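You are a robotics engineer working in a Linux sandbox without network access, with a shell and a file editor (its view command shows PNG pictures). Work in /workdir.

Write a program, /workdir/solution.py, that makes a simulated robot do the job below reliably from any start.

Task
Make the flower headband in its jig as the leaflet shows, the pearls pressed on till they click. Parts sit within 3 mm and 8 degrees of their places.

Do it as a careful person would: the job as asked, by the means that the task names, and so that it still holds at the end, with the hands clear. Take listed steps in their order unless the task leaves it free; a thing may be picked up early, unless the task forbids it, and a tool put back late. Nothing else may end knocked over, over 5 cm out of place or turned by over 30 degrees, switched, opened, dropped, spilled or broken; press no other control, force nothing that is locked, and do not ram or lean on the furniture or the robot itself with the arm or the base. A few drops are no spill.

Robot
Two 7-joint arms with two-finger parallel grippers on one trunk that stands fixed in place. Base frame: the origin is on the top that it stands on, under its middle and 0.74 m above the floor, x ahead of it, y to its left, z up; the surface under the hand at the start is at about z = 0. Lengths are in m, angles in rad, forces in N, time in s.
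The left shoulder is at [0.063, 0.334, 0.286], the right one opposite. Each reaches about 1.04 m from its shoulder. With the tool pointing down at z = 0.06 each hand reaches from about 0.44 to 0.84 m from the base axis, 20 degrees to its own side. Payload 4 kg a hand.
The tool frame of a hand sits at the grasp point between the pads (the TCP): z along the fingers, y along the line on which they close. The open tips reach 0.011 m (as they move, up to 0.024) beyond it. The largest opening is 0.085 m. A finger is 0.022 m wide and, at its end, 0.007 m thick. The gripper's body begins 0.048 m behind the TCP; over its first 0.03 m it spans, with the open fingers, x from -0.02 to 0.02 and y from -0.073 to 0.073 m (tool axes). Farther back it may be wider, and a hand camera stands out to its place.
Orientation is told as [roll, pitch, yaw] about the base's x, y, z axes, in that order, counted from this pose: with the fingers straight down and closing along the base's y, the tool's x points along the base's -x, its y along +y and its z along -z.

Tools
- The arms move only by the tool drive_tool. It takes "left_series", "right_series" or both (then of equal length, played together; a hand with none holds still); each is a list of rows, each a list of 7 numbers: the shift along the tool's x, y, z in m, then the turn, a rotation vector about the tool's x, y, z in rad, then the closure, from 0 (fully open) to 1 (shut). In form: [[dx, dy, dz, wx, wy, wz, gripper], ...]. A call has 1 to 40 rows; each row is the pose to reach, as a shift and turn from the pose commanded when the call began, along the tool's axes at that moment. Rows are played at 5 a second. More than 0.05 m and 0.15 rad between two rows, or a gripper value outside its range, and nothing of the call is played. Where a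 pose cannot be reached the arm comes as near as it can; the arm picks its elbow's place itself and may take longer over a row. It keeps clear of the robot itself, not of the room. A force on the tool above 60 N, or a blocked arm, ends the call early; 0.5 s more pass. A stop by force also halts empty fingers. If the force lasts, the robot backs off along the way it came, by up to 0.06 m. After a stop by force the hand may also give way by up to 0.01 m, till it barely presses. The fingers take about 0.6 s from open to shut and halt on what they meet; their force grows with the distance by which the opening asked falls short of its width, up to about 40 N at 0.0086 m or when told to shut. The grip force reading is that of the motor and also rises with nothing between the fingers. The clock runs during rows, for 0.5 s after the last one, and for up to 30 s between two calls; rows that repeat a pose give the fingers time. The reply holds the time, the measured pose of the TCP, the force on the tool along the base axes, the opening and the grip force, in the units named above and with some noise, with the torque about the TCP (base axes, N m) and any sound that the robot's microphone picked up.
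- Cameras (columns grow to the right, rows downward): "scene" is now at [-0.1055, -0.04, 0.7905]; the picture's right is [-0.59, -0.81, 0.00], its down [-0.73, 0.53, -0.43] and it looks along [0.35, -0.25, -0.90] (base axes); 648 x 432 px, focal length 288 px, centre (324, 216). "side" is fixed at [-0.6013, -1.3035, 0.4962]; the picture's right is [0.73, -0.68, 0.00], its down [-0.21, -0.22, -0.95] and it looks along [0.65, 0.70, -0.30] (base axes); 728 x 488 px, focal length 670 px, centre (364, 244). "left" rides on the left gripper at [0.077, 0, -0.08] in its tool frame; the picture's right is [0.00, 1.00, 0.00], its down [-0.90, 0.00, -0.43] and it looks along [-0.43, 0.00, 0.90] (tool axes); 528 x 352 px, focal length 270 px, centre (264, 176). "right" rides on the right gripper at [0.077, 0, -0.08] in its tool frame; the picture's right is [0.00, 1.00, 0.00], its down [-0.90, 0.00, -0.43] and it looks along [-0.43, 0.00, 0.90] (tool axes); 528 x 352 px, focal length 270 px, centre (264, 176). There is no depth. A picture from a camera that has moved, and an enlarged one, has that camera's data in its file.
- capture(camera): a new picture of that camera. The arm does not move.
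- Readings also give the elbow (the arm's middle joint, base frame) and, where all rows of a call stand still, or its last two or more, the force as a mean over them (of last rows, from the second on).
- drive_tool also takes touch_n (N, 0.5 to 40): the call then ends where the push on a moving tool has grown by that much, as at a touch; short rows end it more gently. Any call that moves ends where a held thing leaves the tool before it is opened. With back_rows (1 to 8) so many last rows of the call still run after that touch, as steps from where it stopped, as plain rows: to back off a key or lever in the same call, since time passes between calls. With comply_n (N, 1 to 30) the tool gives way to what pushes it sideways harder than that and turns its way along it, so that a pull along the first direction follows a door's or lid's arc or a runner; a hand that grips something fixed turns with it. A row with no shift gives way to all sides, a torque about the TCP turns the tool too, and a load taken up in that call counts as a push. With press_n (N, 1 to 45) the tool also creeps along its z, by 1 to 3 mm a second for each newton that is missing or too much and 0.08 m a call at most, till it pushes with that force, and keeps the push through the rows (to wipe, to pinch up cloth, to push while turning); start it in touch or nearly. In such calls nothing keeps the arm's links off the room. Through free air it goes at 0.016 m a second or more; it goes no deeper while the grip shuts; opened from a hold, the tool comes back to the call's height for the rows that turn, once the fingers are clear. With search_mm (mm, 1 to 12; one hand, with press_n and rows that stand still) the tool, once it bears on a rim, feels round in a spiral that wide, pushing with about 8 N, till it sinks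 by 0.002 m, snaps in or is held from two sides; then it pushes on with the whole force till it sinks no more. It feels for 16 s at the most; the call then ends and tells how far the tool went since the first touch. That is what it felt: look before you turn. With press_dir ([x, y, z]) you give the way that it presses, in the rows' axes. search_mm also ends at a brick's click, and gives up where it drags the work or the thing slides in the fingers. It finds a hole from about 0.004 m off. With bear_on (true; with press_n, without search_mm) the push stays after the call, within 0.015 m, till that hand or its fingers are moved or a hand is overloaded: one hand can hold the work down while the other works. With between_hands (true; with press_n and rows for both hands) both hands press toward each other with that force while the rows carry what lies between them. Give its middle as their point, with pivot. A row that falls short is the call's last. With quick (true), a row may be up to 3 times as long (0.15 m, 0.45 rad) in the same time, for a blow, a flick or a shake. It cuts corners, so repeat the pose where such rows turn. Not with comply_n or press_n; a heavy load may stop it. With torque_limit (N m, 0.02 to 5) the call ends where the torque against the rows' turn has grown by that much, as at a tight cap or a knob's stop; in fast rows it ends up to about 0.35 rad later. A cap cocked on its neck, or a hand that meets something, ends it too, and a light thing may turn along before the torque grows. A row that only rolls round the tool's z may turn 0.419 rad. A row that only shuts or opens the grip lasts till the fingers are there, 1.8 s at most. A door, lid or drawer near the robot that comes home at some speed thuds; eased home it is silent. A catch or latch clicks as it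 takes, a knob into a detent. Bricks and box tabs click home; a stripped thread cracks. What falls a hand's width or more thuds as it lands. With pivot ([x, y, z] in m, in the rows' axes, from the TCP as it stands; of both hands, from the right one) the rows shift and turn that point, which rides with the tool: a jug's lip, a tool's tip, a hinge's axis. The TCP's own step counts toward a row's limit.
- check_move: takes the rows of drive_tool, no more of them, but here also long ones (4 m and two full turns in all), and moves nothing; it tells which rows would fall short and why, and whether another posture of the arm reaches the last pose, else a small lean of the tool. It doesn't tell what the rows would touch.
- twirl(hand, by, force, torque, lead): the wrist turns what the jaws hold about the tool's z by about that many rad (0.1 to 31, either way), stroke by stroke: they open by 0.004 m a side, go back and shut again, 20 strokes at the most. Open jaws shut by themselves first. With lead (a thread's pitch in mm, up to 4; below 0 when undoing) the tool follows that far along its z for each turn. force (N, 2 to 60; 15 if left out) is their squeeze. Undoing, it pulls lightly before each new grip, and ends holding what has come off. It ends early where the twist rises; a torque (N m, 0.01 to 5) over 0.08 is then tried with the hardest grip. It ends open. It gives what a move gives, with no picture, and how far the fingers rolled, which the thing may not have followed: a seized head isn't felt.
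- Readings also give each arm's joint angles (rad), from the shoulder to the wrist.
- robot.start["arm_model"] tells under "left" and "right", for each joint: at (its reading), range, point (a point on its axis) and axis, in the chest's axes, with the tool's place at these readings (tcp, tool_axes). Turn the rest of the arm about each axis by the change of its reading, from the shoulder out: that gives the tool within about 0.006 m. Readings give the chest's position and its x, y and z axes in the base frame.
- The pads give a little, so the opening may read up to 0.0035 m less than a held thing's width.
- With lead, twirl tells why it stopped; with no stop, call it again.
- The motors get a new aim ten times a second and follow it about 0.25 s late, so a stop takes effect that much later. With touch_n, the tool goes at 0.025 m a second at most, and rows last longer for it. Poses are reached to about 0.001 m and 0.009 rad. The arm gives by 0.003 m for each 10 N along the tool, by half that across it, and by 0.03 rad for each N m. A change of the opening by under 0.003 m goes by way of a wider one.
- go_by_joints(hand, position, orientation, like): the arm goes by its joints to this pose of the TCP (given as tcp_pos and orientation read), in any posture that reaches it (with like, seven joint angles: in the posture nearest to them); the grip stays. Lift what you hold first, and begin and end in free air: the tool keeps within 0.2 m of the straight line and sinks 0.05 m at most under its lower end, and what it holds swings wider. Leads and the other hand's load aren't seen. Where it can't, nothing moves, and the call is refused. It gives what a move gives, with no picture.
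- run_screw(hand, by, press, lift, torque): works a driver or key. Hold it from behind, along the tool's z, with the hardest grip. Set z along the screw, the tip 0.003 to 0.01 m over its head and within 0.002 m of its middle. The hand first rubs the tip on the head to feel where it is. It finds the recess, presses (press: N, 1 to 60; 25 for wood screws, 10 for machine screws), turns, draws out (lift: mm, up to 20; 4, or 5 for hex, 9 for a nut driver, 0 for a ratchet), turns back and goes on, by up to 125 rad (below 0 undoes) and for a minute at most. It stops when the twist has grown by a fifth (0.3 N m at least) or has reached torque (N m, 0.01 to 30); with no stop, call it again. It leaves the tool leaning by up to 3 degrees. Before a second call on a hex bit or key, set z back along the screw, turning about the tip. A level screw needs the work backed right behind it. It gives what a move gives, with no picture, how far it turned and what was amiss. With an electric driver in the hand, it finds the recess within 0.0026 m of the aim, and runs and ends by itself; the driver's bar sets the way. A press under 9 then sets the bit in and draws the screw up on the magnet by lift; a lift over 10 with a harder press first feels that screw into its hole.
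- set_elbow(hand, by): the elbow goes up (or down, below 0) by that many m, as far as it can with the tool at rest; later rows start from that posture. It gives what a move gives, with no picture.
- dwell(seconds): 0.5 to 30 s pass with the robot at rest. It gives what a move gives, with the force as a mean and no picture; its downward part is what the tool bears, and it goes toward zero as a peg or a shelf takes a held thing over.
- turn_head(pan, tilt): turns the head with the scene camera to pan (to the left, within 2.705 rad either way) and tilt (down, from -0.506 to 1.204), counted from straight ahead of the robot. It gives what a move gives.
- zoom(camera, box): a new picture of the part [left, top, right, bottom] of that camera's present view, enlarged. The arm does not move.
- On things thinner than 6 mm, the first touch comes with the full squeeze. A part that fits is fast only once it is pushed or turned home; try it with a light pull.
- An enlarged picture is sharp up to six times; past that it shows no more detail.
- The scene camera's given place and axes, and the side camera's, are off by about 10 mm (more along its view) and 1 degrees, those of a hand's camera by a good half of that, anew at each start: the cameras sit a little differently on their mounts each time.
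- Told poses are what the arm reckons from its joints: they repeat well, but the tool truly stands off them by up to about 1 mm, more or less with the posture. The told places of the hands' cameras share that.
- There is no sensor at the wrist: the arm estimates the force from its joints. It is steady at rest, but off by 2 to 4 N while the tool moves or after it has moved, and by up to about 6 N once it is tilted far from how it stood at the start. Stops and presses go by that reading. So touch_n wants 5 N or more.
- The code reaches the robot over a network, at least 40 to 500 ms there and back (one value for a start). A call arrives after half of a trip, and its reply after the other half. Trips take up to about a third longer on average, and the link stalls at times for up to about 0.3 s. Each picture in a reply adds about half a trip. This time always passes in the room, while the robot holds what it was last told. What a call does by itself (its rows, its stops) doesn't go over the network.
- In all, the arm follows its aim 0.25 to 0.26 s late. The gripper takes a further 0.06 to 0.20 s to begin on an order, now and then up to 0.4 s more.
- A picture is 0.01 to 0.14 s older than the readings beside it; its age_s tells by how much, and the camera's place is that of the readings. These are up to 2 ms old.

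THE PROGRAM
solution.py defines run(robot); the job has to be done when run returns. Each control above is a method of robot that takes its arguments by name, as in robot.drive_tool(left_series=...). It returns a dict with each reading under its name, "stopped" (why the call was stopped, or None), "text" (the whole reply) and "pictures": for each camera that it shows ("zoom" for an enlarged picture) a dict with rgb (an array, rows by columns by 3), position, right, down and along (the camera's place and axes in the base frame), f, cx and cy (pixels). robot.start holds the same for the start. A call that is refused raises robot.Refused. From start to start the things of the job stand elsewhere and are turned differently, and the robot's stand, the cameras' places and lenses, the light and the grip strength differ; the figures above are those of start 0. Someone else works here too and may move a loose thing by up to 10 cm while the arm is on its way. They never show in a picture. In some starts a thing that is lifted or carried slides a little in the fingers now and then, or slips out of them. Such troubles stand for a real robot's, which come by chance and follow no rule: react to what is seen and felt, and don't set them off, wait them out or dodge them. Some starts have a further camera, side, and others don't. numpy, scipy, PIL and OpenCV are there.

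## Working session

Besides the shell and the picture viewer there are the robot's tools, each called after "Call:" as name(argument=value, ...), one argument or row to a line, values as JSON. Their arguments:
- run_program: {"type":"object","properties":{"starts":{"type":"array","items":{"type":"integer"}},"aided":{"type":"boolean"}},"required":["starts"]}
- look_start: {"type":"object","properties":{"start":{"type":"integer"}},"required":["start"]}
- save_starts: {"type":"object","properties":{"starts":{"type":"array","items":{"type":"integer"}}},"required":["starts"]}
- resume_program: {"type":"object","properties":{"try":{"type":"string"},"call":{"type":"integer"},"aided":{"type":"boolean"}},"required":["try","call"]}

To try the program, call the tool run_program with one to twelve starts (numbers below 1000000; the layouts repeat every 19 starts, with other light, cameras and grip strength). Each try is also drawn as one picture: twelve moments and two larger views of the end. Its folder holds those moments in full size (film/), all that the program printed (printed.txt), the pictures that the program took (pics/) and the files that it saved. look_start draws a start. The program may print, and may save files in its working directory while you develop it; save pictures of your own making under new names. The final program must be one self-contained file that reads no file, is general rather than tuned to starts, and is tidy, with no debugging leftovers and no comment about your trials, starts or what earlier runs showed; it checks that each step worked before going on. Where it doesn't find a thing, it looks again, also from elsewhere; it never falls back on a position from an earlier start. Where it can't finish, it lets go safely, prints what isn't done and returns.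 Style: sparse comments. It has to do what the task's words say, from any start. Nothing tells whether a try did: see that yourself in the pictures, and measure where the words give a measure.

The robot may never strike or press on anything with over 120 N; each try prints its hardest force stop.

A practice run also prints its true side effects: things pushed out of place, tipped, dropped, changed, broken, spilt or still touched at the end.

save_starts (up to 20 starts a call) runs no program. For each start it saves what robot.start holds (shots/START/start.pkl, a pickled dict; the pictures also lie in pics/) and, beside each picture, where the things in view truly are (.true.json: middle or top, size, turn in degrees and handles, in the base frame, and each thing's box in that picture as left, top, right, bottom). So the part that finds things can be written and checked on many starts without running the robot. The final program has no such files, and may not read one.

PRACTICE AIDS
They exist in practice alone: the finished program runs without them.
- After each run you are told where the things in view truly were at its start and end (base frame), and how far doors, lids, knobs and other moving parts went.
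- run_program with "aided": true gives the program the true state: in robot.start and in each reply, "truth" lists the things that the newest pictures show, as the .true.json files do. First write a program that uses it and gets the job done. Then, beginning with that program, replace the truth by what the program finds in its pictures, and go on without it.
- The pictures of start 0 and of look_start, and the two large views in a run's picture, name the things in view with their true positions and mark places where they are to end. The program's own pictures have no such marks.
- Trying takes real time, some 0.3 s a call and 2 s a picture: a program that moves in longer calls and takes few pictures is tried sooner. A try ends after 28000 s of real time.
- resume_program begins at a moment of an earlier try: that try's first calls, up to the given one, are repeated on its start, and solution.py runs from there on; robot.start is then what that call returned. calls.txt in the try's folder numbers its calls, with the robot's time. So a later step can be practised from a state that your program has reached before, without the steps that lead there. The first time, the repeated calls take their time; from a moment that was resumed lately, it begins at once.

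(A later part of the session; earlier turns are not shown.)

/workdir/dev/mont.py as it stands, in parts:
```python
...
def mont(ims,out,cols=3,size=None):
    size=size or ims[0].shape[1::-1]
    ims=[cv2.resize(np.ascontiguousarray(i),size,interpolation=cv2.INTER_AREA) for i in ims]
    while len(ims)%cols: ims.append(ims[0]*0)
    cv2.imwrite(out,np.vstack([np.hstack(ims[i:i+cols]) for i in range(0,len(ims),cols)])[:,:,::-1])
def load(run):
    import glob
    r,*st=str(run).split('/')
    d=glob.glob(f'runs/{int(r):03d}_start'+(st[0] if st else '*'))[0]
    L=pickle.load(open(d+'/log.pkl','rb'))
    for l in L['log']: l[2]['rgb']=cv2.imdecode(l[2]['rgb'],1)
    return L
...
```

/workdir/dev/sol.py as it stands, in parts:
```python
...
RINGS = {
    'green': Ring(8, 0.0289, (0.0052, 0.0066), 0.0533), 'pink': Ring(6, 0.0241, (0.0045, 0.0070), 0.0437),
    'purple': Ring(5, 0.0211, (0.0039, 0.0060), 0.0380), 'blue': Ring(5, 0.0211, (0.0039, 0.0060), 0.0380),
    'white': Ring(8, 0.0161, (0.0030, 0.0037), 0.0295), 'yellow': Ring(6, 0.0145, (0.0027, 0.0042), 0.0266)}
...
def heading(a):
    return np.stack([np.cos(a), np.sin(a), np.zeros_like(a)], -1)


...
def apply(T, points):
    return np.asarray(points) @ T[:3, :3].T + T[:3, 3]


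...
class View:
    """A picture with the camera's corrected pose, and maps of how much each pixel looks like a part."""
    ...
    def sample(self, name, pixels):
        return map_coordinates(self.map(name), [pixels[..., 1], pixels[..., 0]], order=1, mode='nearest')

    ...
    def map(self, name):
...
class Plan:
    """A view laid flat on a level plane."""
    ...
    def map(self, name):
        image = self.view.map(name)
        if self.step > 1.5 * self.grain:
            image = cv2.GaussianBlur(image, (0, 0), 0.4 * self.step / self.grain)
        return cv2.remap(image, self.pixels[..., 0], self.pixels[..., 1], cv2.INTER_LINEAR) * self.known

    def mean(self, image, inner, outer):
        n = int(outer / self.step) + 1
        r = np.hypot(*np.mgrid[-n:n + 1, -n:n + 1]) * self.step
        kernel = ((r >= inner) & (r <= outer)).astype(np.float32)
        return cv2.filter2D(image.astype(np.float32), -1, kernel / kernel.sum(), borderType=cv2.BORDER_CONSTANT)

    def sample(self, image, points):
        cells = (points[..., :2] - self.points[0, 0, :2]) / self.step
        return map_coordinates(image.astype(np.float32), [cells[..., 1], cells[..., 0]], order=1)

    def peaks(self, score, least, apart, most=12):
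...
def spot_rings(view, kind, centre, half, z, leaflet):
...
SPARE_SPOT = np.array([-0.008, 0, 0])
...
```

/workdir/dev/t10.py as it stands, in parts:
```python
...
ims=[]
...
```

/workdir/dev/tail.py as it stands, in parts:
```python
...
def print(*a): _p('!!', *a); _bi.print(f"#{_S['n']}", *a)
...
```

```bash
cd /workdir && cat dev/build.sh dev/fault.py; ls dev runs; cat dev/tail*.py 2>/dev/null | head -120
```

```text
cd /workdir; cat src/[a-y]_*.py > dev/sol.py
if [ "$1" = dev ]; then cat dev/sol.py dev/tail.py > solution.py; fi
if [ "$1" = fault ]; then cat dev/sol.py dev/tail.py dev/fault.py > solution.py; fi
if [ "$1" = final ]; then cp dev/sol.py solution.py; fi


# ======== development only: made-up troubles, to exercise the recoveries
import zlib as _zl
_F = {'rng': None, 'done': set(), 'mode': None}
_RATE = {'band': 0.5, 'pearl': 0.4}
_pick = Job.pick
def _fpick(job, kind, arm, grip, pose):
    _pick(job, kind, arm, grip, pose)
    if _F['rng'] is None: _F['rng'] = np.random.default_rng(_zl.crc32(job.robot.start['pictures']['scene']['rgb'].tobytes()))
    rng, key = _F['rng'], job.todo[0]; _F['mode'] = None
    if key not in _F['done'] and rng.random() < _RATE.get(kind, 0.35):
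        _F['mode'] = rng.choice(['early', 'way', 'late', 'late', 'miss', 'down'] if kind != 'band' else ['early', 'way', 'late', 'miss'])
        print('FAULT', kind, key[1], _F['mode'])
    _F['done'].add(key)
Job.pick = _fpick
_drive = Arm.drive
def _fdrive(arm, poses, **k):
    mode, rng = _F['mode'], _F['rng']
    if arm.held is not None and mode in ('early', 'way', 'late'):
        _F['mode'] = None
        n = {'early': 1, 'way': int(rng.integers(1, len(poses))), 'late': len(poses) - int(rng.integers(0, 3))}[mode]
        _drive(arm, poses[:max(n, 1)], **k)
        arm.opening = arm.grip.width + 0.014
        return _drive(arm, [arm.aim] * 3)
    return _drive(arm, poses, **k)
Arm.drive = _fdrive
_lih = Job.look_in_hand
def _flih(job, kind, arm, view=None):
    _lih(job, kind, arm, view)
    if _F['mode'] == 'down':
        _F['mode'] = None; raise Trouble('made-up')
    if _F['mode'] == 'miss':
        _F['n'] = _F.get('n', 0) + 1
        if _F['n'] % 2 == 0 or kind == 'band': _F['mode'] = None
        arm.held = shifted(arm.held, (0.0045 if kind == 'band' else 0.0026) * heading(_F['rng'].uniform(0, 6.3)))
Job.look_in_hand = _flih
dev:
__pycache__
a.png
b.png
b1.py
b2.py
b3.py
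b4.py
b5.py
bench.pkl
bench2.pkl
bench_make.py
build.sh
bv.py
bw.py
cal003.npy
dbg.py
ed.py
exp1.py
fault.py
fitmodel.py
geo.py
lay.pkl
lay.py
lg.sh
lib0.py
mech.py
mont.py
scenes0.png
scenes12.png
scenes18.png
scenes6.png
sol.py
t1.py
t10.py
t11.py
t12.py
t13.py
t2.py
t3.py
t4.py
t5.py
t6.py
t7.py
t8.py
t9.py
tail.py
u1.py
u2.py
u3.py
u4.py
u5.py

runs:
002_start1
003_start1
004_start1
005_start1
007_start1
008_start1
009_start1
010_start7
011_start1
012_start1
012_start20
013_start0
013_start1
013_start10
013_start11
013_start2
013_start3
013_start4
013_start5
013_start6
013_start7
013_start8
013_start9
014_start0
014_start10
014_start12
014_start13
014_start14
014_start15
014_start16
014_start17
014_start18
014_start3
014_start6
014_start9
015_start19
015_start20
015_start21
015_start22
015_start23
015_start24
015_start25
015_start26
015_start27
015_start28
015_start29
015_start30


# ======== development logging only
import pickle as _pk, time as _tm, traceback as _tb, sys as _sys, builtins as _bi
np.set_printoptions(precision=2, suppress=True, linewidth=220)
_LOG = []; _S = {'tag': '', 'truth': [], 't': 0, 'n': 0}; _OUT = open('log.txt', 'w', buffering=1)
def _p(*a): _bi.print(*a, file=_OUT)
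def print(*a): _p('!!', *a); _bi.print(f"#{_S['n']}", *a)
_NAMES = {'band': 'headband', 'green': 'leaf ring', 'pink': 'large petal ring', 'white': 'small petal ring', 'yellow': 'small petal ring', 'blue': 'medium petal ring', 'purple': 'medium petal ring', 'pearl': 'snap pearl', 'ball': 'snap pearl'}
def _near(kind, p):
    c = [t for t in _S['truth'] if t['name'] == _NAMES.get(kind)]
    if not c: return None, None
    t = min(c, key=lambda t: norm(np.array(t['centre']) - p)); q = np.array(t['centre'])
    if kind == 'band': q = q - 0.022 * heading(deg(t['yaw'] + 90)) - [0, 0, .019]
    return t, q
def _truth(kind, p):
    t, q = _near(kind, p)
    return f" | truth d={(p - q) * 1000} yaw={t['yaw']} tilt={t['tilt']}" if t else ''
class _Spy:
    def __init__(s, r): s._r = r; s.start = r.start; s.Refused = r.Refused; s.n = 0
    def __getattr__(s, name):
        def call(**kw):
            try: r = getattr(s._r, name)(**kw)
            except s.Refused as e: _p(f'  refused {name}: {e}'); raise
            s.n += 1; _S['n'] = s.n
            _S['truth'] = r.get('truth', _S['truth']); _S['t'] = r.get('time_s', _S['t'])
            who = _sys._getframe(2).f_code.co_name
            if name == 'drive_tool':
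                h = 'left' if 'left_series' in kw else 'right'; opts = {k: v for k, v in kw.items() if 'series' not in k}
                odd = [l for l in r['text'].split('\n') if ' out of reach' in l or 'heard' in l or 'short' in l or 'search' in l or 'felt' in l]
                _p(f"  #{s.n} t={r['time_s']} {h[0]} n={len(kw[h + '_series'])} p={np.array(r[h + '_tcp_pos']) * 1000} w={r[h + '_width'] * 1000:.1f} F={r[h + '_ft_force']} q={np.array(r[h + '_joint angles'])} el={np.array(r[h + '_elbow'])} {opts or ''} {r['stopped'] or ''} {odd or ''}")
                if 'search_mm' in kw: _p(r['text'])
            elif name == 'check_move':
                if 'every row is in' not in r['text']: _p(f"  #{s.n} check: {r['text'][:300]}")
            elif name in ('zoom', 'capture'):
                p = r['pictures']['zoom' if name == 'zoom' else kw['camera']]
                _LOG.append((f"{_S['tag']} {who}", kw['camera'], {**p, 'rgb': cv2.imencode('.png', p['rgb'])[1]}, {'call': s.n, 'truth': _S['truth']})); _p(f"  #{s.n} pic {len(_LOG) - 1} {kw['camera']} {who}")
            else: _p(f"  #{s.n} {name} {kw} {r['stopped']}")
            return r
        return call
_refine = refine; _measure = measure; _FITS = []
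def _vid(v): return next((i for i, l in list(enumerate(_LOG))[::-1] if np.allclose(l[2]['position'], v.told[:3, 3]) and l[2]['f'] == v.f), None)
def refine(kind, views, pose, spread, *a, **k):
    before = [v.pose.copy() for v in views]
    f = _refine(kind, views, pose, spread, *a, **k); d = step_to(pose, f.pose); who = _sys._getframe(1).f_code.co_name
    _S.setdefault('shares', []).append(round(float(f.share), 2))
    if who == 'measure': return f
    _FITS.append(dict(kind=kind, who=who, views=[(_vid(v), b, v.hand) for v, b in zip(views, before)], pose=pose, spread=spread, a=a, k=k, out=tuple(f)))
    _p(f"    fit{len(_FITS) - 1} {who} {kind} x{len(views)} p={f.pose[:3, 3] * 1000} yaw={np.degrees(yaw_of(f.pose)):.1f} d={d[:3] * 1000} {np.degrees(d[3:])} share={f.share:.2f}", f.fix * 1000 if len(f.fix) else '', _truth(kind, f.pose[:3, 3]))
    return f
def measure(kind, view, pose, *a, **k):
    _S['shares'] = []; who = _sys._getframe(2).f_code.co_name
    r = _measure(kind, view, pose, *a, **k); q = pose if r is None else r; d = step_to(pose, q)
    _FITS.append(dict(kind=kind, who=who, views=[(_vid(view), view.pose.copy(), view.hand)], pose=pose, spread=None, a=a, k=k, out=(q, 0 if r is None else 1)))
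    _p(f"    fit{len(_FITS) - 1} {who} {kind} {'NONE ' if r is None else ''}p={q[:3, 3] * 1000} yaw={np.degrees(yaw_of(q)):.1f} tilt={np.degrees(tilt_of(q)):.1f} d={d[:3] * 1000} {np.degrees(d[3:])} shares={_S['shares']}", _truth(kind, q[:3, 3]))
    return r
def _wrap(cls, name, before=None, after=None):
    fn = getattr(cls, name)
    def w(self, *a, **k):
        if before: before(self, *a, **k)
        r = fn(self, *a, **k)
        if after: after(self, r, *a, **k)
        return r
    setattr(cls, name, w)
def _step(job, kind, post):
    _S['tag'] = kind; _p(f"== {kind} {post} t={_S['t']} call={job.robot.n} leads", [(round(float(s), 2), *(p[:2, 3] * 1000).round().astype(int).tolist()) for s, p in job.leads[kind]])
_wrap(Job, 'do_step', _step)
_wrap(Job, 'plan', after=lambda job, c, kind, pose, *a: _p(f"  plan {c[0].side} lean={np.degrees(tilt_of(c[1].hold @ DOWN)):.0f} hold={c[1].hold[:3, 3] * 1000} w={c[1].width} twist={np.degrees(c[0].twist(pose @ c[1].hold)):.0f}->{np.degrees(c[0].twist(job.room.jig @ c[2] @ c[1].hold)):.0f}"))
_wrap(Job, 'straighten', after=lambda job, r, part: r and print('straightened', part.kind, part.post))
_wrap(Arm, 'go', after=lambda arm, r, pose, *a, **k: _p(f"      err={(arm.pose[:3, 3] - pose[:3, 3]) * 1000} {np.degrees(step_to(pose, arm.pose)[3:])}"))
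def _score(job):
    jig = job.room.jig; out = []; level = {p: 0 for p in POSTS}
    for kind, post in [('band', None)] + STEPS:
        goal = jig[:3, 3] if kind == 'band' else apply(jig, post_foot(post) + UP * (BAND_H + RING_H * level[post] + foot_of(kind)))
        if post: level[post] += 1
        t, q = _near(kind, goal)
        if not t: out.append(f'{kind}:?'); continue
        dy = 0 if kind == 'pearl' else np.degrees(wrap(deg(t['yaw']) - yaw_of(jig) + pi / 2, 2 * pi / (RINGS[kind].petals if post else 1)))
        out.append(f"{kind[:3]} {norm((q - goal)[:2]) * 1000:.1f}/{(q - goal)[2] * 1000:.0f}/{dy:.0f}/{t['tilt']}")
    return '; '.join(out)
_run = run
def run(robot):
    t0 = _tm.time(); c0 = _tm.process_time(); jobs = []
    _wrap(Job, 'make', lambda job: jobs.append(job))
    spy = _Spy(robot)
    try:
        _run(spy)
        if 'truth' in robot.start:
            spy.capture(camera='scene'); print('SCORE', _score(jobs[0]))
    except BaseException:
        _p(_tb.format_exc()); raise
    finally:
        j = jobs[0]
        _pk.dump(dict(log=_LOG, fits=_FITS, grey={**{a.side: a.grey for a in j.arms}, 'scene': j.scene_grey}, fix={a.side: a.fix for a in j.arms}, jig=j.room.jig, leaflet=j.room.leaflet), open('log.pkl', 'wb'))
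        print(f'END todo={len(j.todo)} real={_tm.time() - t0:.0f}s cpu={_tm.process_time() - c0:.0f}s')
```

```bash
cd /workdir && cat dev/mont.py dev/dbg.py dev/lg.sh dev/ed.py; for s in 24 30; do echo == $s; cat runs/015_start$s/printed.txt | head -40; done
```

```text
import sys,pickle,cv2,numpy as np
def mont(ims,out,cols=3,size=None):
    size=size or ims[0].shape[1::-1]
    ims=[cv2.resize(np.ascontiguousarray(i),size,interpolation=cv2.INTER_AREA) for i in ims]
    while len(ims)%cols: ims.append(ims[0]*0)
    cv2.imwrite(out,np.vstack([np.hstack(ims[i:i+cols]) for i in range(0,len(ims),cols)])[:,:,::-1])
def load(run):
    import glob
    r,*st=str(run).split('/')
    d=glob.glob(f'runs/{int(r):03d}_start'+(st[0] if st else '*'))[0]
    L=pickle.load(open(d+'/log.pkl','rb'))
    for l in L['log']: l[2]['rgb']=cv2.imdecode(l[2]['rgb'],1)
    return L
if __name__=='__main__':
    L=load(sys.argv[1])['log']
    idx=eval(sys.argv[2]) if len(sys.argv)>2 else range(len(L))
    ims=[]
    for i in idx:
        im=L[i][2]['rgb'].copy(); cv2.putText(im,f'{i} {L[i][0]}',(3,18),0,.6,(255,0,0),2); ims.append(im)
    mont(ims,'dev/a.png',int(sys.argv[3]) if len(sys.argv)>3 else 3, eval(sys.argv[4]) if len(sys.argv)>4 else None)
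import cv2,numpy as np,pickle
import sol
from sol import *
from mont import mont
def overlay(v,kind,T,k=1.0,covered=()):
    im=np.clip(v.rgb*160,0,255).astype(np.uint8); im=cv2.resize(im,None,fx=k,fy=k,interpolation=cv2.INTER_CUBIC)
    sh=SHAPES[kind]; loc,_,_=sh.outline(apply(inv(T),v.eye)); P=apply(T,loc); ok=v.shows(P)&~hidden_by(P,v.eye,covered)
    for (x,y),o in zip((v.project(P)+.5)*k-.5,ok):
        if abs(x)<5000 and abs(y)<5000: cv2.circle(im,(int(x*16),int(y*16)),14,(0,0,255) if o else (255,160,0),-1,cv2.LINE_AA,4)
    return im
np.set_printoptions(precision=2,suppress=True,linewidth=200)
from mont import load
def views_of(L,n):
    F=L['fits'][n]; out=[]
    for i,pose,hand in F['views']:
        tag,cam,p,x=L['log'][i]
        v=View(p,L['grey'][cam],L['fix'].get(cam,np.zeros(6))); v.hand=hand
        if 'fix' not in F['k']: v.pose=pose
        out.append(v)
    return out
def show(L,n,k=1.0):
    F=L['fits'][n]; v=views_of(L,n)[-1]; im=overlay(v,F['kind'],F['out'][0],k,F['k'].get('covered',()))
    cv2.putText(im,f"{n} {F['who']} {F['out'][1]:.2f}",(3,18),0,.6,(255,0,0),2); return im
if __name__=='__main__':
    import sys
    ims=[]; cols=3; k=1
    for a in sys.argv[1:]:
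        if a[0]=='c': cols=int(a[1:]); continue
        if a[0]=='k': k=float(a[1:]); continue
        r,ns=a.split(':'); L=load(r)
        for n in ns.split(','):
            if n[0]=='p':
                im=L['log'][int(n[1:])][2]['rgb'].copy(); im=cv2.resize(im,(int(528*k),int(352*k))); cv2.putText(im,f"{n} {L['log'][int(n[1:])][0]}",(3,18),0,.6,(255,0,0),2); ims.append(im)
            else: ims.append(show(L,int(n),k))
    mont(ims,'dev/a.png',cols)
# usage: lg.sh run/start from to  (call numbers)
r=${1%/*}; s=${1#*/}
awk -v a=$2 -v b=$3 '/^  #[0-9]+/{n=substr($1,2)+0} n>=a&&n<=b' runs/$(printf %03d $r)_start$s/log.txt | sed -E 's/ q=\[[^]]*\] el=\[[^]]*\]//; s/ +/ /g; s/the force on the tool changed by as much as was asked; the commanded pose now lies on the line.*/TOUCH/; s/-0\. /0 /g' | cut -c1-${4:-210}
def sub(f,a,b):
    f='src/'+f; s=open(f).read(); assert s.count(a)==1,(f,a,s.count(a)); open(f,'w').write(s.replace(a,b))
def between(f,a,b,new):
    f='src/'+f; s=open(f).read(); i=s.index(a); j=s.index(b,i) if b else len(s); open(f,'w').write(s[:i]+new+s[j:])
== 24
#70 FAULT band jig early
#73 band (jig): it slipped out of the fingers; looking again
#144 FAULT purple left early
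#147 purple (left): it slipped out of the fingers; looking again
#160 purple (left): the fingers met something; looking again
#276 FAULT pink middle down
#279 pink (middle): made-up; looking again
#360 Stopped: no pink part was found. Not done: pink (middle), white (middle), pearl (right), pearl (left), pearl (middle)
#363 SCORE ban 1.2/-0/-1/0; blu 1.7/-0/-1/0; pur 1.7/-0/-1/0; gre 2.0/-0/-1/0; yel 1.7/-0/0/0; yel 1.7/-0/-1/0; pin 85.6/-20/0/0; whi 56.0/-6/14/0; pea 226.5/-18/0/0; pea 133.5/-18/0/0; pea 168.8/-24/0/0
#363 END todo=5 real=768s cpu=34s
== 30
#140 FAULT green middle down
#143 green (middle): made-up; looking again
#271 FAULT white middle late
#274 white (middle): it slipped out of the fingers; looking again
#327 FAULT pearl right way
#330 pearl (right): it slipped out of the fingers; looking again
#564 Stopped: no pearl part was found. Not done: pearl (middle)
#567 SCORE ban 1.9/0/0/0; blu 1.5/0/0/0; pur 1.5/0/-1/0; gre 1.9/0/0/0; yel 1.5/0/0/0; yel 1.5/0/0/0; pin 1.9/0/0/0; whi 1.9/0/1/0; pea 1.5/0/0/0; pea 1.5/0/0/0; pea 56.2/-6/0/0
#567 END todo=1 real=1118s cpu=60s
```

```bash
cd /workdir && sh dev/lg.sh 15/24 279 362 150 | grep -v "err=" | grep -v " n=" | head -60; python3 dev/dbg.py c2 k1.3 15/24:p70,p71,p72,p76
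```

```text
 #279 pic 60 left thread
 fit53 look_in_hand pink p=[282.79 59.04 73.89] yaw=89.4 tilt=0.3 d=[ 0.86 -0.89 1.2 ] [0 0 -0.17] shares=[np.float64(0.96), np.float64(0.96)] | truth
!! pink (middle): made-up; looking again
 #288 pic 61 left observe
 fit54 observe band p=[218.35 75.91 12. ] yaw=-0.6 tilt=0.0 d=[-0.25 -0.6 0. ] [0 0. -0.16] shares=[np.float64(0.78), np.float64(0.79), np.float64(0.7
 #289 pic 62 left observe
 fit55 observe blue p=[273.65 21.54 29. ] yaw=-18.7 tilt=0.0 d=[ 0.39 -1. 0. ] [0 0 -0.27] shares=[np.float64(0.99), np.float64(1.0), np.float64(0.99)
 #290 pic 63 left observe
 fit56 observe purple p=[274.33 128.84 29. ] yaw=52.8 tilt=0.0 d=[-0.63 -0.39 0. ] [ 0. 0. -0.73] shares=[np.float64(1.0), np.float64(1.0), np.float64
 #291 pic 64 left observe
 fit57 observe green p=[295.17 74.87 29. ] yaw=134.4 tilt=0.0 d=[-0.46 1.05 0. ] [ 0. 0. -0.16] shares=[np.float64(1.0), np.float64(1.0), np.float64(0
 #292 pic 65 left observe
 fit58 observe blue p=[273.65 21.48 29. ] yaw=-18.7 tilt=0.0 d=[ 0.41 -1.05 0. ] [0 0 -0.24] shares=[np.float64(0.99), np.float64(1.0), np.float64(0.9
 #293 pic 66 left observe
 fit59 observe purple p=[274.32 128.85 29. ] yaw=52.9 tilt=0.0 d=[-0.63 -0.38 0. ] [ 0. 0. -0.72] shares=[np.float64(1.0), np.float64(1.0), np.float64
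 #294 pic 67 left observe
 fit60 observe green p=[295.15 74.9 29. ] yaw=134.5 tilt=0.0 d=[-0.42 1.05 0. ] [ 0. 0. -0.1] shares=[np.float64(1.0), np.float64(1.0), np.float64(0.9
 #295 pic 68 left observe
 fit61 observe yellow p=[273.2 22.62 36.88] yaw=149.7 tilt=0.0 d=[0.34 0.19 1.88] [ 0. 0 0.09] shares=[np.float64(1.0), np.float64(1.0), np.float64(1.
 #296 pic 69 left observe
 fit62 observe yellow p=[274.69 129.22 35. ] yaw=149.4 tilt=0.0 d=[-0.45 0.16 0. ] [0 0 -0.15] shares=[np.float64(1.0), np.float64(1.0), np.float64(0.
 #299 pic 70 left inspect
 #303 pic 71 scene wider_looks
 #304 pic 72 scene wider_looks
 #305 pic 73 scene wider_looks
 #306 pic 74 scene wider_looks
 #310 pic 75 right wider_looks
 #313 pic 76 right wider_looks
 #320 pic 77 left wider_looks
 #323 pic 78 left inspect
 #326 pic 79 left wider_looks
 #333 pic 80 right wider_looks
 #340 pic 81 left wider_looks
 #343 pic 82 left inspect
 #346 pic 83 left wider_looks
 #352 pic 84 right wider_looks
 #357 pic 85 left wider_looks
 #360 pic 86 left wider_looks
!! Stopped: no pink part was found. Not done: pink (middle), white (middle), pearl (right), pearl (left), pearl (middle)
```

View /workdir/dev/a.png

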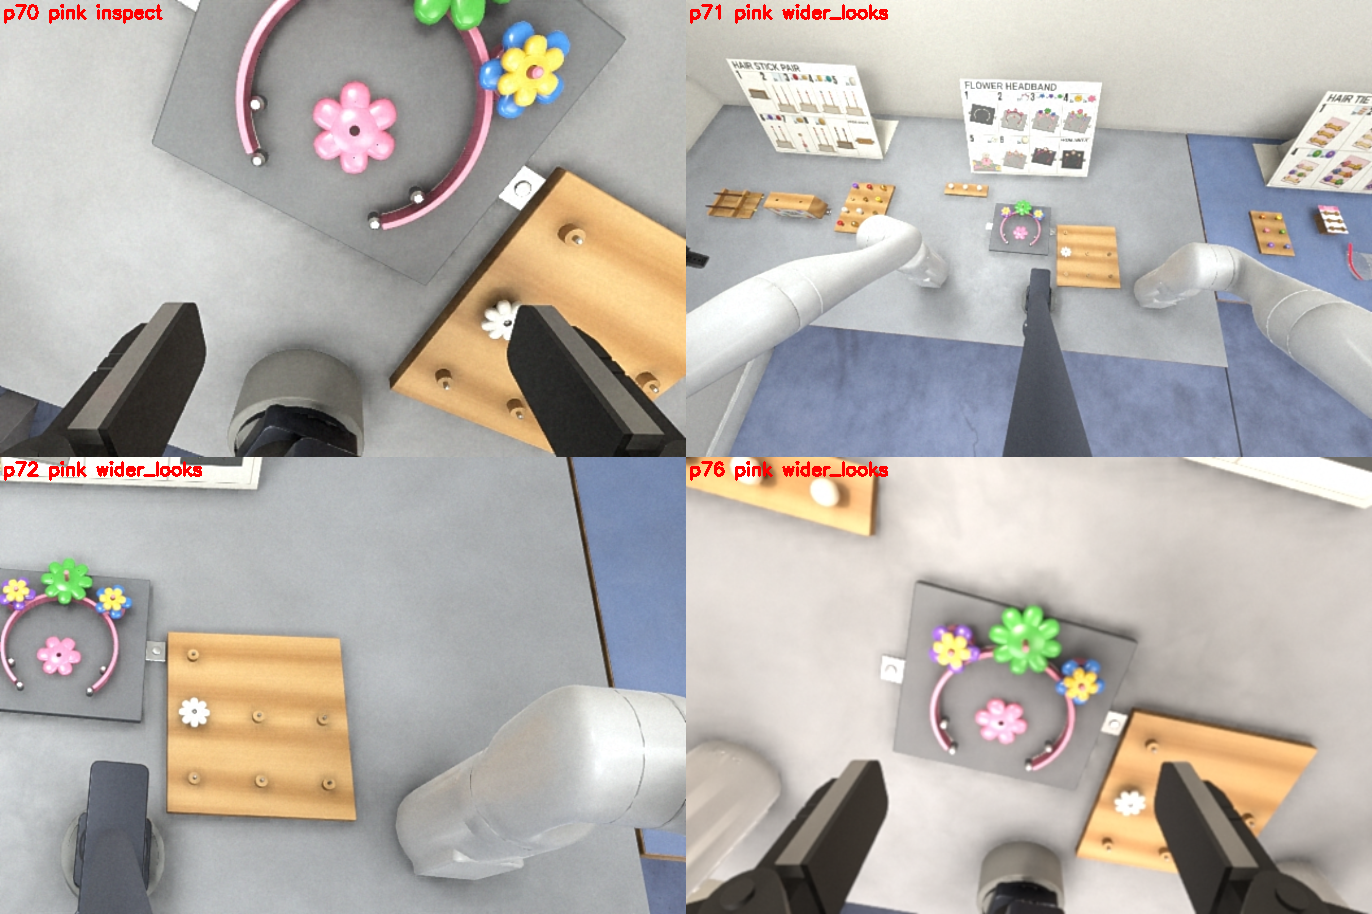

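```bash
cd /workdir && export OMP_NUM_THREADS=1 && sh dev/build.sh && cat > dev/v1.py <<'E'
from dbg import *
L=load('15/24')
for i in (70,72,76):
    tag,cam,p,x=L['log'][i]
    v=View(p,L['grey'][cam],L['fix'].get(cam,np.zeros(6)))
    c=apply(L['jig'],SPARE_SPOT)
    plan=Plan(v,0.017,c,0.14,0.001,L['leaflet'])
    print(i,[(round(s,2),T[:3,3]) for s,T in spot_rings(v,'pink',c,0.14,0.017,L['leaflet'])], plan.known.mean(), v.eye, plan.sample(plan.map('pink'),c[None]+[[0.01,0,0]]), plan.sample(plan.known,c[None]))
print(L['jig'],L['leaflet'])
E
python3 dev/v1.py
```

```text
70 [] 0.7245408163265306 [0.23 0.09 0.21] [1.] [1.]
72 [] 0.6892474489795918 [-0.1   0.01  0.79] [1.] [1.]
76 [] 1.0 [0.38 0.1  0.29] [0.55] [1.]
[[ 1.    0.01  0.    0.22]
 [-0.01  1.    0.    0.08]
 [-0.   -0.    1.    0.01]
 [ 0.    0.    0.    1.  ]] [[ 1.   -0.04  0.    0.44]
 [ 0.04  1.    0.    0.06]
 [-0.   -0.    1.    0.  ]
 [ 0.    0.    0.    1.  ]]
```

```bash
cd /workdir && export OMP_NUM_THREADS=1 && cat > dev/v1.py <<'E'
from dbg import *
L=load('15/24'); ims=[]
for i in (70,72,76):
    tag,cam,p,x=L['log'][i]
    v=View(p,L['grey'][cam],L['fix'].get(cam,np.zeros(6)))
    c=apply(L['jig'],SPARE_SPOT); ring=RINGS['pink']
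    plan=Plan(v,0.017,c,0.14,0.001,L['leaflet'])
    like=plan.map('pink')
    score = plan.mean(like, 0.0045, 0.68 * ring.tip) - plan.mean(like, 1.15 * ring.tip, 1.5 * ring.tip)
    angles = np.linspace(0, 2 * pi, 120, endpoint=False)
    for value,q in plan.peaks(score,0.3,ring.tip):
        around = plan.sample(like, q + ring.tip * np.linspace(0.72, 1.08, 10)[:, None, None] * heading(angles))
        around = (around[:-2] + around[1:-1] + around[2:]) / 3
        petals = np.mean(around * np.exp(1j * ring.petals * angles), 1)
        print(i,value,q,abs(petals) / (around.std(1) + 0.04), abs(np.fft.rfft(around[4]))[:9]/120)
    ims.append(np.dstack([np.clip(like*255,0,255).astype(np.uint8)]*3))
mont(ims,'dev/a.png',3,(500,500))
E
python3 dev/v1.py
```

```text
70 0.6566655039787292 [0.21 0.07 0.02] [0.13 0.07 0.02 0.03 0.01 0.07 0.12 0.13] [0.36 0.17 0.03 0.04 0.02 0.07 0.   0.05 0.05]
72 0.7517207264900208 [0.2  0.06 0.02] [0.13 0.11 0.08 0.07 0.09 0.14 0.19 0.22] [0.42 0.19 0.05 0.05 0.03 0.08 0.03 0.02 0.06]
72 0.3642003834247589 [0.26 0.11 0.02] [0.15 0.14 0.12 0.12 0.13 0.14 0.15 0.15] [0.15 0.05 0.11 0.11 0.03 0.1  0.05 0.05 0.06]
76 0.49353229999542236 [0.22 0.08 0.02] [0.13 0.14 0.15 0.13 0.08 0.04 0.04 0.08] [0.28 0.16 0.04 0.09 0.02 0.04 0.03 0.05 0.03]
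```

View /workdir/dev/a.png

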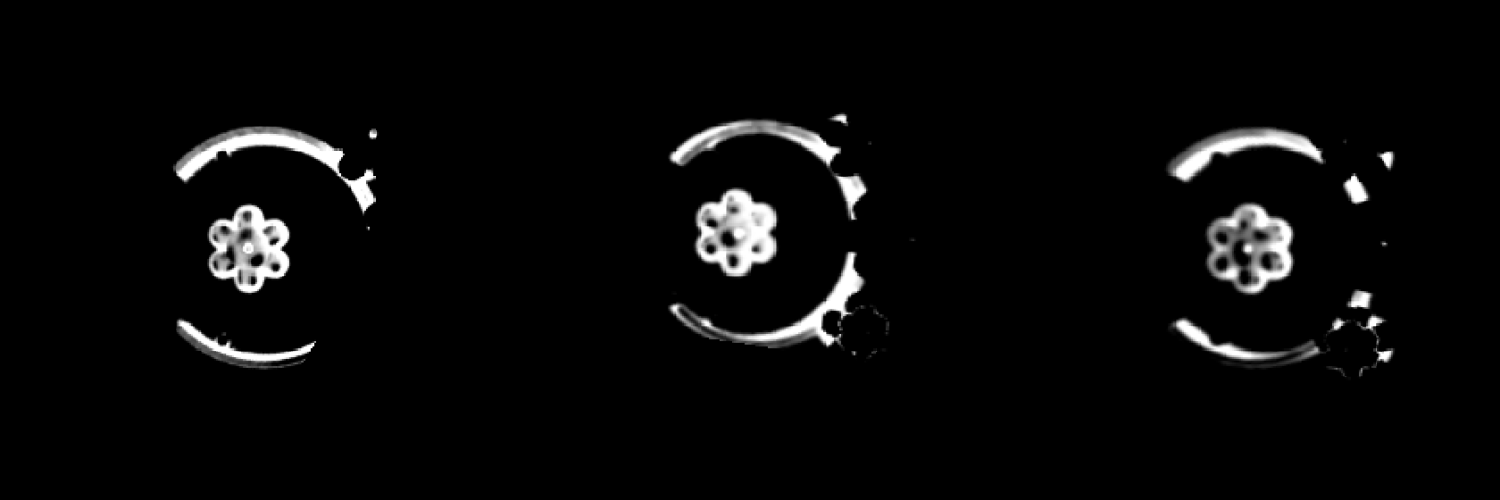

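```bash
cd /workdir && sh dev/lg.sh 15/30 330 570 200 | grep -v "err=" | grep -v " n=" | grep -v observe | sed 's/np.float64//g' | head -70
```

```text
!! pearl (right): it slipped out of the fingers; looking again
 #335 pic 83 left inspect
 #336 pic 84 left inspect
 fit77 inspect pearl p=[408.57 348.26 26.83] yaw=-0.0 tilt=0.0 d=[0.3 1.72 6.83] [ 0. 0 -0.] shares=[(1.0), (1.0), (1.0)] | truth d=[-0.43 0.26 -0.17] yaw=98.0 tilt=0
 plan left lean=0 hold=[ 0. 0. 18.45] w=0.016 twist=102->104
 #340 pic 85 left grasp
 fit78 grasp pearl p=[408.53 348.47 27. ] yaw=0.0 tilt=0.0 d=[-0.04 0.21 0. ] [0 0 0.] shares=[(1.0), (1.0), (1.0)] | truth d=[-0.47 0.47 0. ] yaw=98.0 tilt=0
 #349 pic 86 left thread
 fit79 look_in_hand pearl p=[313.24 53.11 73.79] yaw=-45.0 tilt=0.2 d=[-0.1 -0.78 -1.6 ] [0. 0. 0.] shares=[(0.49), (0.49), (0.96), (0.96)] | truth d=[-0.76 0.1
 fit80 post_shift yellow p=[323.96 72.27 35. ] yaw=150.5 tilt=0.0 d=[1.16 0.83 0. ] [ 0. 0 0.46] shares=[(1.0), (1.0), (1.0)] | truth d=[-0.04 1.27 0 ] yaw=-30.0 tilt=0
== pearl left t=440.1 call=358 leads [(5.26, 394, 446), (4.03, 378, 459), (1.75, 238, -216), (1.65, 94, -69), (1.5, 168, -69), (1.34, 139, -250), (1.31, 287, 28), (1.27, 238, 83), (1.2, -18, -25), (1.
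 #361 pic 87 left inspect
 #362 pic 88 left inspect
 fit81 inspect pearl p=[395.15 447.54 26.96] yaw=-0.0 tilt=0.0 d=[0.17 2.37 6.96] [0 0 -0.] shares=[(1.0), (1.0), (1.0)] | truth d=[ 0.15 0.54 -0.04] yaw=98.0 tilt=0
 plan left lean=0 hold=[ 0. 0. 18.45] w=0.016 twist=101->90
 #366 pic 89 left grasp
 fit82 grasp pearl p=[395.05 447.69 27. ] yaw=-0.0 tilt=0.0 d=[-0.09 0.15 0. ] [0 0 0.] shares=[(1.0), (1.0), (1.0)] | truth d=[0.05 0.69 0. ] yaw=98.0 tilt=0
 #375 pic 90 left thread
 fit83 look_in_hand pearl p=[313.55 159.84 73.6 ] yaw=-59.7 tilt=0.1 d=[ 0.12 -0.84 -1.25] [0 0 -0.] shares=[(0.46), (0.46), (0.87), (0.87)] | truth d=[-0.45 0.
 fit84 post_shift yellow p=[325.12 178.7 35. ] yaw=150.2 tilt=0.0 d=[-0.12 0.73 0. ] [ 0. 0 0.17] shares=[(1.0), (1.0), (1.0)] | truth d=[0.12 0.7 0. ] yaw=-30.0 tilt=0
== pearl middle t=472.7 call=384 leads [(4.03, 378, 459), (1.75, 238, -216), (1.65, 94, -69), (1.5, 168, -69), (1.34, 139, -250), (1.31, 287, 28), (1.27, 238, 83), (1.2, -18, -25), (1.2, 298, 401), (1
 #387 pic 91 left inspect
 #390 pic 92 left inspect
 #393 pic 93 left inspect
 #396 pic 94 left inspect
 #397 pic 95 left inspect
 fit85 inspect pearl NONE p=[272.05 11.9 20. ] yaw=0.0 tilt=0.0 d=[0. 0. 0.] [0. 0. 0.] shares=[(0.42), (0.42), (0.36), (0.36)] | truth d=[-52.95 -59.1 -25. ] y
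 fit86 as_ball pearl x1 p=[269.06 6.04 29.55] yaw=0.0 d=[-2.99 -5.85 9.55] [0 0 0.] share=0.36 | truth d=[-55.94 -64.96 -15.45] yaw=52.0 tilt=0
 fit87 as_ball ball x1 p=[267.31 3.73 33.59] yaw=0.0 d=[-1.75 -2.31 4.05] [ 0. 0 0.] share=0.33 | truth d=[-57.69 -67.27 -11.41] yaw=52.0 tilt=0
 #400 pic 96 left inspect
 #403 pic 97 left inspect
 #407 pic 98 scene wider_looks
 #408 pic 99 scene wider_looks
 #409 pic 100 scene wider_looks
 #410 pic 101 scene wider_looks
 #414 pic 102 right inspect
 #415 pic 103 right inspect
 fit88 inspect pearl NONE p=[338.08 139.67 20. ] yaw=0.0 tilt=0.0 d=[0. 0. 0.] [0. 0. 0.] shares=[(0.0), (0.0), (0.0), (0.0)] | truth d=[ 12.08 -38.33 -25. ] ya
 fit89 as_ball pearl x1 p=[337.69 134.39 31.1 ] yaw=0.0 d=[-0.38 -5.28 11.1 ] [ 0. 0 0.] share=0.29 | truth d=[ 11.69 -43.61 -13.9 ] yaw=39.0 tilt=0
 fit90 as_ball ball x1 p=[337.24 129.34 38.84] yaw=0.0 d=[-0.46 -5.06 7.74] [0. 0. 0.] share=0.31 | truth d=[ 11.24 -48.66 -6.16] yaw=39.0 tilt=0
 #418 pic 104 right inspect
 #419 pic 105 right inspect
 fit91 inspect pearl NONE p=[275.05 24.9 20. ] yaw=0.0 tilt=0.0 d=[0. 0. 0.] [0. 0. 0.] shares=[(0.33), (0.33), (0.39), (0.39)] | truth d=[-49.95 -46.1 -25. ] y
 fit92 as_ball pearl x1 p=[275.4 28.52 31.91] yaw=-0.0 d=[ 0.35 3.62 11.91] [ 0. 0 -0.] share=0.42 | truth d=[-49.6 -42.48 -13.09] yaw=52.0 tilt=0
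 fit93 as_ball ball x1 p=[275.35 30.15 36.38] yaw=-0.0 d=[-0.05 1.64 4.47] [0 0. 0.] share=0.40 | truth d=[-49.65 -40.85 -8.62] yaw=52.0 tilt=0
 #422 pic 106 right side_views
 #425 pic 107 right side_views
 fit94 as_ball pearl x1 p=[276.87 24.27 16.28] yaw=-0.0 d=[ 1.52 -5.89 -20.1 ] [ 0. 0. -0.] share=0.39 | truth d=[-48.13 -46.73 -28.72] yaw=52.0 tilt=0
 fit95 as_ball ball x1 p=[277.11 26.81 22.02] yaw=-0.0 d=[0.23 2.54 5.74] [ 0. 0. -0.] share=0.40 | truth d=[-47.89 -44.19 -22.98] yaw=52.0 tilt=0
 fit96 as_ball pearl x1 p=[289.76 27.25 96.97] yaw=-0.0 d=[14.41 -2.9 60.59] [0 0 -0.] share=0.35 | truth d=[-35.24 -43.75 51.97] yaw=52.0 tilt=0
 fit97 as_ball ball x1 p=[299.82 -14.92 164.14] yaw=-0.0 d=[ 10.06 -42.18 67.18] [ 0. 0 -0.] share=0.65 | truth d=[-25.18 -85.92 119.14] yaw=52.0 tilt=0
 fit98 study_pearl pearl x1 p=[284.09 14.01 74.18] yaw=-155.0 d=[0. 0. 0.] [0. 0. 0.] share=0.00 | truth d=[-40.91 -56.99 29.18] yaw=52.0 tilt=0
 fit99 study_pearl pearl x1 p=[281.92 22.76 76.8 ] yaw=-155.0 d=[-2.62 -8.85 -1.73] [ 0. 0 -0.] share=0.15 | truth d=[-43.08 -48.24 31.8 ] yaw=52.0 tilt=0
 fit100 study_pearl pearl x1 p=[291.78 0.91 102.95] yaw=-155.0 d=[-28.77 15.13 -1.43] [ 0. 0 -0.] share=0.43 | truth d=[-33.22 -70.09 57.95] yaw=52.0 tilt=0
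 fit101 study_pearl pearl x3 p=[291.45 1.06 102.58] yaw=-155.0 d=[-28.4 14.85 -1.2 ] [ 0. 0. -0.] share=0.43 | truth d=[-33.55 -69.94 57.58] yaw=52.0 tilt=0
 #429 check: left hand would fall short: row 7, 8, 9, 10, 11, 12, 13, 14, 15, 16, 17, 18, 19, 20, 21, 22, 23, 24, 25, 26, 27, 28, 29, 36, 39, 40 (row 7: joint 6 at its end (1 is at the shoulder); shor
 #430 check: left hand would fall short: row 4, 5, 6, 7, 8, 9, 10, 11, 12, 13, 14, 15, 16, 17, 18, 19, 20, 21, 22, 23, 24, 25, 26, 27, 28, 29, 30, 31, 32, 33, 34, 36, 37, 38, 39, 40 (row 4: joint 6 at
 #431 check: left hand would fall short: row 39, 40 (row 39: the arm would meet the robot's body; short by 0.007 m and 0.0 rad; another posture of the arm reaches the last pose)
 #432 check: left hand would fall short: row 8, 9, 10, 11, 12, 13, 14, 15, 16, 17, 18, 19, 20, 21, 37, 40 (row 8: joint 6 at its end (1 is at the shoulder); short by 0.061 m and 0.105 rad; another pos
 #433 check: left hand would fall short: row 7, 8, 9, 10, 11, 12, 13, 14, 15, 16, 17, 18, 19, 20, 21, 22, 23, 24, 37, 40 (row 7: joint 6 at its end (1 is at the shoulder); short by 0.038 m and 0.052 r
 #434 check: left hand would fall short: row 5, 6, 7, 8, 9, 10, 11, 12, 13, 14, 15, 16, 17, 18, 19, 20, 21, 22, 23, 24, 25, 26, 27, 28, 29, 30, 31, 32, 33, 34, 37, 38, 39, 40 (row 5: joint 6 at its en
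 #435 check: left hand would fall short: row 5, 6, 7, 8, 9, 10, 11, 12, 13, 14, 15, 16, 17, 18, 19, 20, 21, 22, 23, 24, 25, 26, 27, 28, 29, 30, 31, 32, 33, 34, 36, 37, 38, 39, 40 (row 5: joint 6 at it
 #436 check: left hand would fall short: row 4, 5, 6, 7, 8, 9, 10, 11, 12, 13, 14, 15, 16, 17, 18, 19, 20, 21, 22, 23, 24, 25, 26, 27, 28, 29, 30, 31, 32, 33, 34, 37, 38, 39, 40 (row 4: joint 6 at its
 #437 check: left hand would fall short: row 7, 8, 9, 10, 11, 12, 13, 14, 15, 16, 17, 18, 19, 20, 21, 22, 23, 24, 25, 26, 27, 28, 29, 38, 40 (row 7: joint 6 at its end (1 is at the shoulder); short by
 #438 check: left hand would fall short: row 5, 6, 7, 8, 9, 10, 11, 12, 13, 14, 15, 16, 17, 18, 19, 20, 21, 22, 23, 24, 25, 26, 27, 28, 29, 30, 31, 32, 33, 34, 37, 38, 39, 40 (row 5: joint 6 at its en
 #439 check: left hand would fall short: row 5, 6, 7, 8, 9, 10, 11, 12, 13, 14, 15, 16, 17, 18, 19, 20, 21, 22, 23, 24, 25, 26, 27, 28, 29, 30, 31, 32, 33, 34, 37, 38, 39, 40 (row 5: joint 6 at its en
 #442 check: right hand would fall short: row 5, 6, 7, 8, 9, 10, 11, 12, 13, 14, 15, 16, 17, 18, 19, 20, 21, 22, 23, 24, 25, 26, 27, 28, 29, 30 (row 5: joint 6 at its end (1 is at the shoulder); short
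 #445 check: left hand would fall short: row 5, 6, 7, 8, 9, 10, 11, 12, 13, 14, 15, 16, 17, 18, 19, 20, 21, 22, 23, 24, 25, 26, 27, 28, 29, 30, 31, 32, 33, 37, 38, 39, 40 (row 5: joint 6 at its end (1
 #452 pic 108 left inspect
 #455 pic 109 left inspect
```

```bash
cd /workdir && for s in 19 21 23 28 25 27; do echo == $s; cat runs/015_start$s/printed.txt | cut -c1-120 | tail -22 | uniq -f1 -c; grep "pic .*grasp\|pic .*inspect" runs/015_start$s/log.txt | tail -4; done
```

```text
== 19
      1 #215 FAULT yellow right miss
      1 #240 FAULT yellow left down
      1 #243 yellow (left): made-up; looking again
      1 #272 straightened band jig
      1 #321 FAULT pink middle early
      1 #324 pink (middle): it slipped out of the fingers; looking again
      1 #390 FAULT pearl right miss
      1 #449 FAULT pearl middle late
      1 #452 pearl (middle): it slipped out of the fingers; looking again
      7 #486 pearl (middle): the fingers met something; looking again
      1 #713 straightened band jig
      2 #746 pearl (middle): the fingers met something; looking again
      1 #797 Stopped: the pearl part would not go on. Not done: pearl (middle)
      1 #800 SCORE ban 0.6/0/-1/0; blu 0.8/0/0/0; pur 1.2/0/2/0; gre 0.6/0/-1/0; yel 0.8/0/0/0; yel 1.3/0/1/0; pin 1.3/0/-1/0; w
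      1 #800 END todo=1 real=1412s cpu=89s
  #743 pic 261 right grasp
  #765 pic 275 right inspect
  #766 pic 276 right inspect
  #778 pic 279 right grasp
== 21
      1 #152 green (middle): it slipped out of the fingers; looking again
      1 #225 FAULT yellow left way
      1 #228 yellow (left): it slipped out of the fingers; looking again
      1 #275 FAULT pink middle miss
      1 #300 FAULT white middle late
      1 #303 white (middle): it slipped out of the fingers; looking again
      1 #328 straightened band jig
      1 #395 FAULT pearl right late
      1 #398 pearl (right): it slipped out of the fingers; looking again
      5 #431 pearl (right): the fingers met something; looking again
      1 #577 straightened blue right
      4 #607 pearl (right): the fingers met something; looking again
      1 #714 Stopped: the pearl part would not go on. Not done: pearl (right), pearl (left), pearl (middle)
      1 #717 SCORE ban 0.6/-0/-0/0; blu 0.4/-0/-0/0; pur 0.5/-0/-0/0; gre 0.3/-0/1/0; yel 0.4/-0/1/0; yel 0.5/-0/-0/0; pin 0.3/-
      1 #717 END todo=3 real=1277s cpu=90s
  #666 pic 235 right grasp
  #686 pic 247 right inspect
  #687 pic 248 right inspect
  #697 pic 251 right grasp
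== 23
      1 #203 yellow (left): made-up; looking again
      1 #258 FAULT pink middle early
      1 #261 pink (middle): it slipped out of the fingers; looking again
      1 #333 FAULT pearl right down
      1 #336 pearl (right): made-up; looking again
      1 #401 FAULT pearl left down
      1 #404 pearl (left): made-up; looking again
      1 #470 FAULT pearl middle late
      1 #473 pearl (middle): it slipped out of the fingers; looking again
      6 #507 pearl (middle): the fingers met something; looking again
      1 #697 straightened band jig
      3 #729 pearl (middle): the fingers met something; looking again
      1 #811 Stopped: the pearl part would not go on. Not done: pearl (middle)
      1 #815 SCORE ban 0.9/-0/1/0; blu 0.5/-0/-0/0; pur 0.3/-0/1/0; gre 0.3/-0/1/0; yel 1.3/-0/1/0; yel 0.3/-0/1/0; pin 0.3/-0/-
      1 #815 END todo=1 real=1330s cpu=104s
  #759 pic 273 left grasp
  #781 pic 287 left inspect
  #782 pic 288 left inspect
  #792 pic 291 left grasp
== 28
      1 #271 FAULT pink middle miss
      1 #296 FAULT white middle late
      1 #299 white (middle): it slipped out of the fingers; looking again
      1 #324 straightened band jig
      3 #361 white (middle): the fingers met something; looking again
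      1 #487 FAULT pearl left early
      1 #490 pearl (left): it slipped out of the fingers; looking again
      2 #509 pearl (left): the fingers met something; looking again
      1 #550 pearl (left): it slipped out of the fingers; looking again
      1 #583 pearl (left): the fingers met something; looking again
      1 #608 straightened yellow left
      5 #639 pearl (left): the fingers met something; looking again
      1 #782 Stopped: the pearl part would not go on. Not done: pearl (left), pearl (middle)
      1 #786 SCORE ban 0.8/-0/0/0; blu 1.1/-0/0/0; pur 0.3/-0/-2/0; gre 0.5/-0/0/0; yel 0.2/-0/0/0; yel 0.3/-0/0/0; pin 0.7/-0/2
      1 #786 END todo=2 real=1301s cpu=96s
  #732 pic 252 left grasp
  #753 pic 265 left inspect
  #754 pic 266 left inspect
  #764 pic 269 left grasp
== 25
      1 #90 FAULT blue right early
      1 #93 blue (right): it slipped out of the fingers; looking again
      1 #192 FAULT yellow right late
      1 #195 yellow (right): it slipped out of the fingers; looking again
      1 #305 Stopped: no yellow part was found. Not done: yellow (left), pink (middle), white (middle), pearl (right), pearl (le
      1 #310 SCORE ban 1.6/0/-0/0; blu 0.9/0/1/0; pur 0.7/0/1/0; gre 1.0/0/-0/0; yel 1.2/0/-0/0; yel 108.2/0/-0/0; pin 408.0/-12
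      1 #310 END todo=6 real=671s cpu=33s
  #209 pic 53 right inspect
  #212 pic 54 right inspect
  #213 pic 55 right inspect
  #217 pic 56 right grasp
== 27
      1 #67 FAULT band jig late
      1 #71 band (jig): it slipped out of the fingers; looking again
      1 #118 FAULT blue right early
      1 #121 blue (right): it slipped out of the fingers; looking again
      1 #187 FAULT green middle way
      1 #190 green (middle): it slipped out of the fingers; looking again
      2 #218 green (middle): the fingers did not get it; looking again
      1 #275 green (middle): it slipped out of the fingers; looking again
      1 #303 green (middle): the fingers did not get it; looking again
      1 #375 FAULT yellow left late
      1 #378 yellow (left): it slipped out of the fingers; looking again
      1 #403 straightened band jig
      1 #472 Stopped: no yellow part was found. Not done: yellow (left), pink (middle), white (middle), pearl (right), pearl (le
      1 #476 SCORE ban 1.4/-0/-0/0; blu 2.0/-0/-0/0; pur 1.8/-0/-0/0; gre 1.7/-0/-1/0; yel 2.0/-0/-1/0; yel 38.7/-10/-11/90; pin
      1 #476 END todo=6 real=965s cpu=68s
  #369 pic 103 right grasp
  #390 pic 108 right grasp
  #416 pic 121 right inspect
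  #455 pic 132 right inspect
```

```bash
cd /workdir && export OMP_NUM_THREADS=1 && python3 dev/dbg.py c3 k1 15/19:p275,p279 15/21:p247,p251 15/23:p287,p291 15/28:p265,p269 15/30:p83 15/27:p121,p132 15/30:p91
```

```text
(no output)
```

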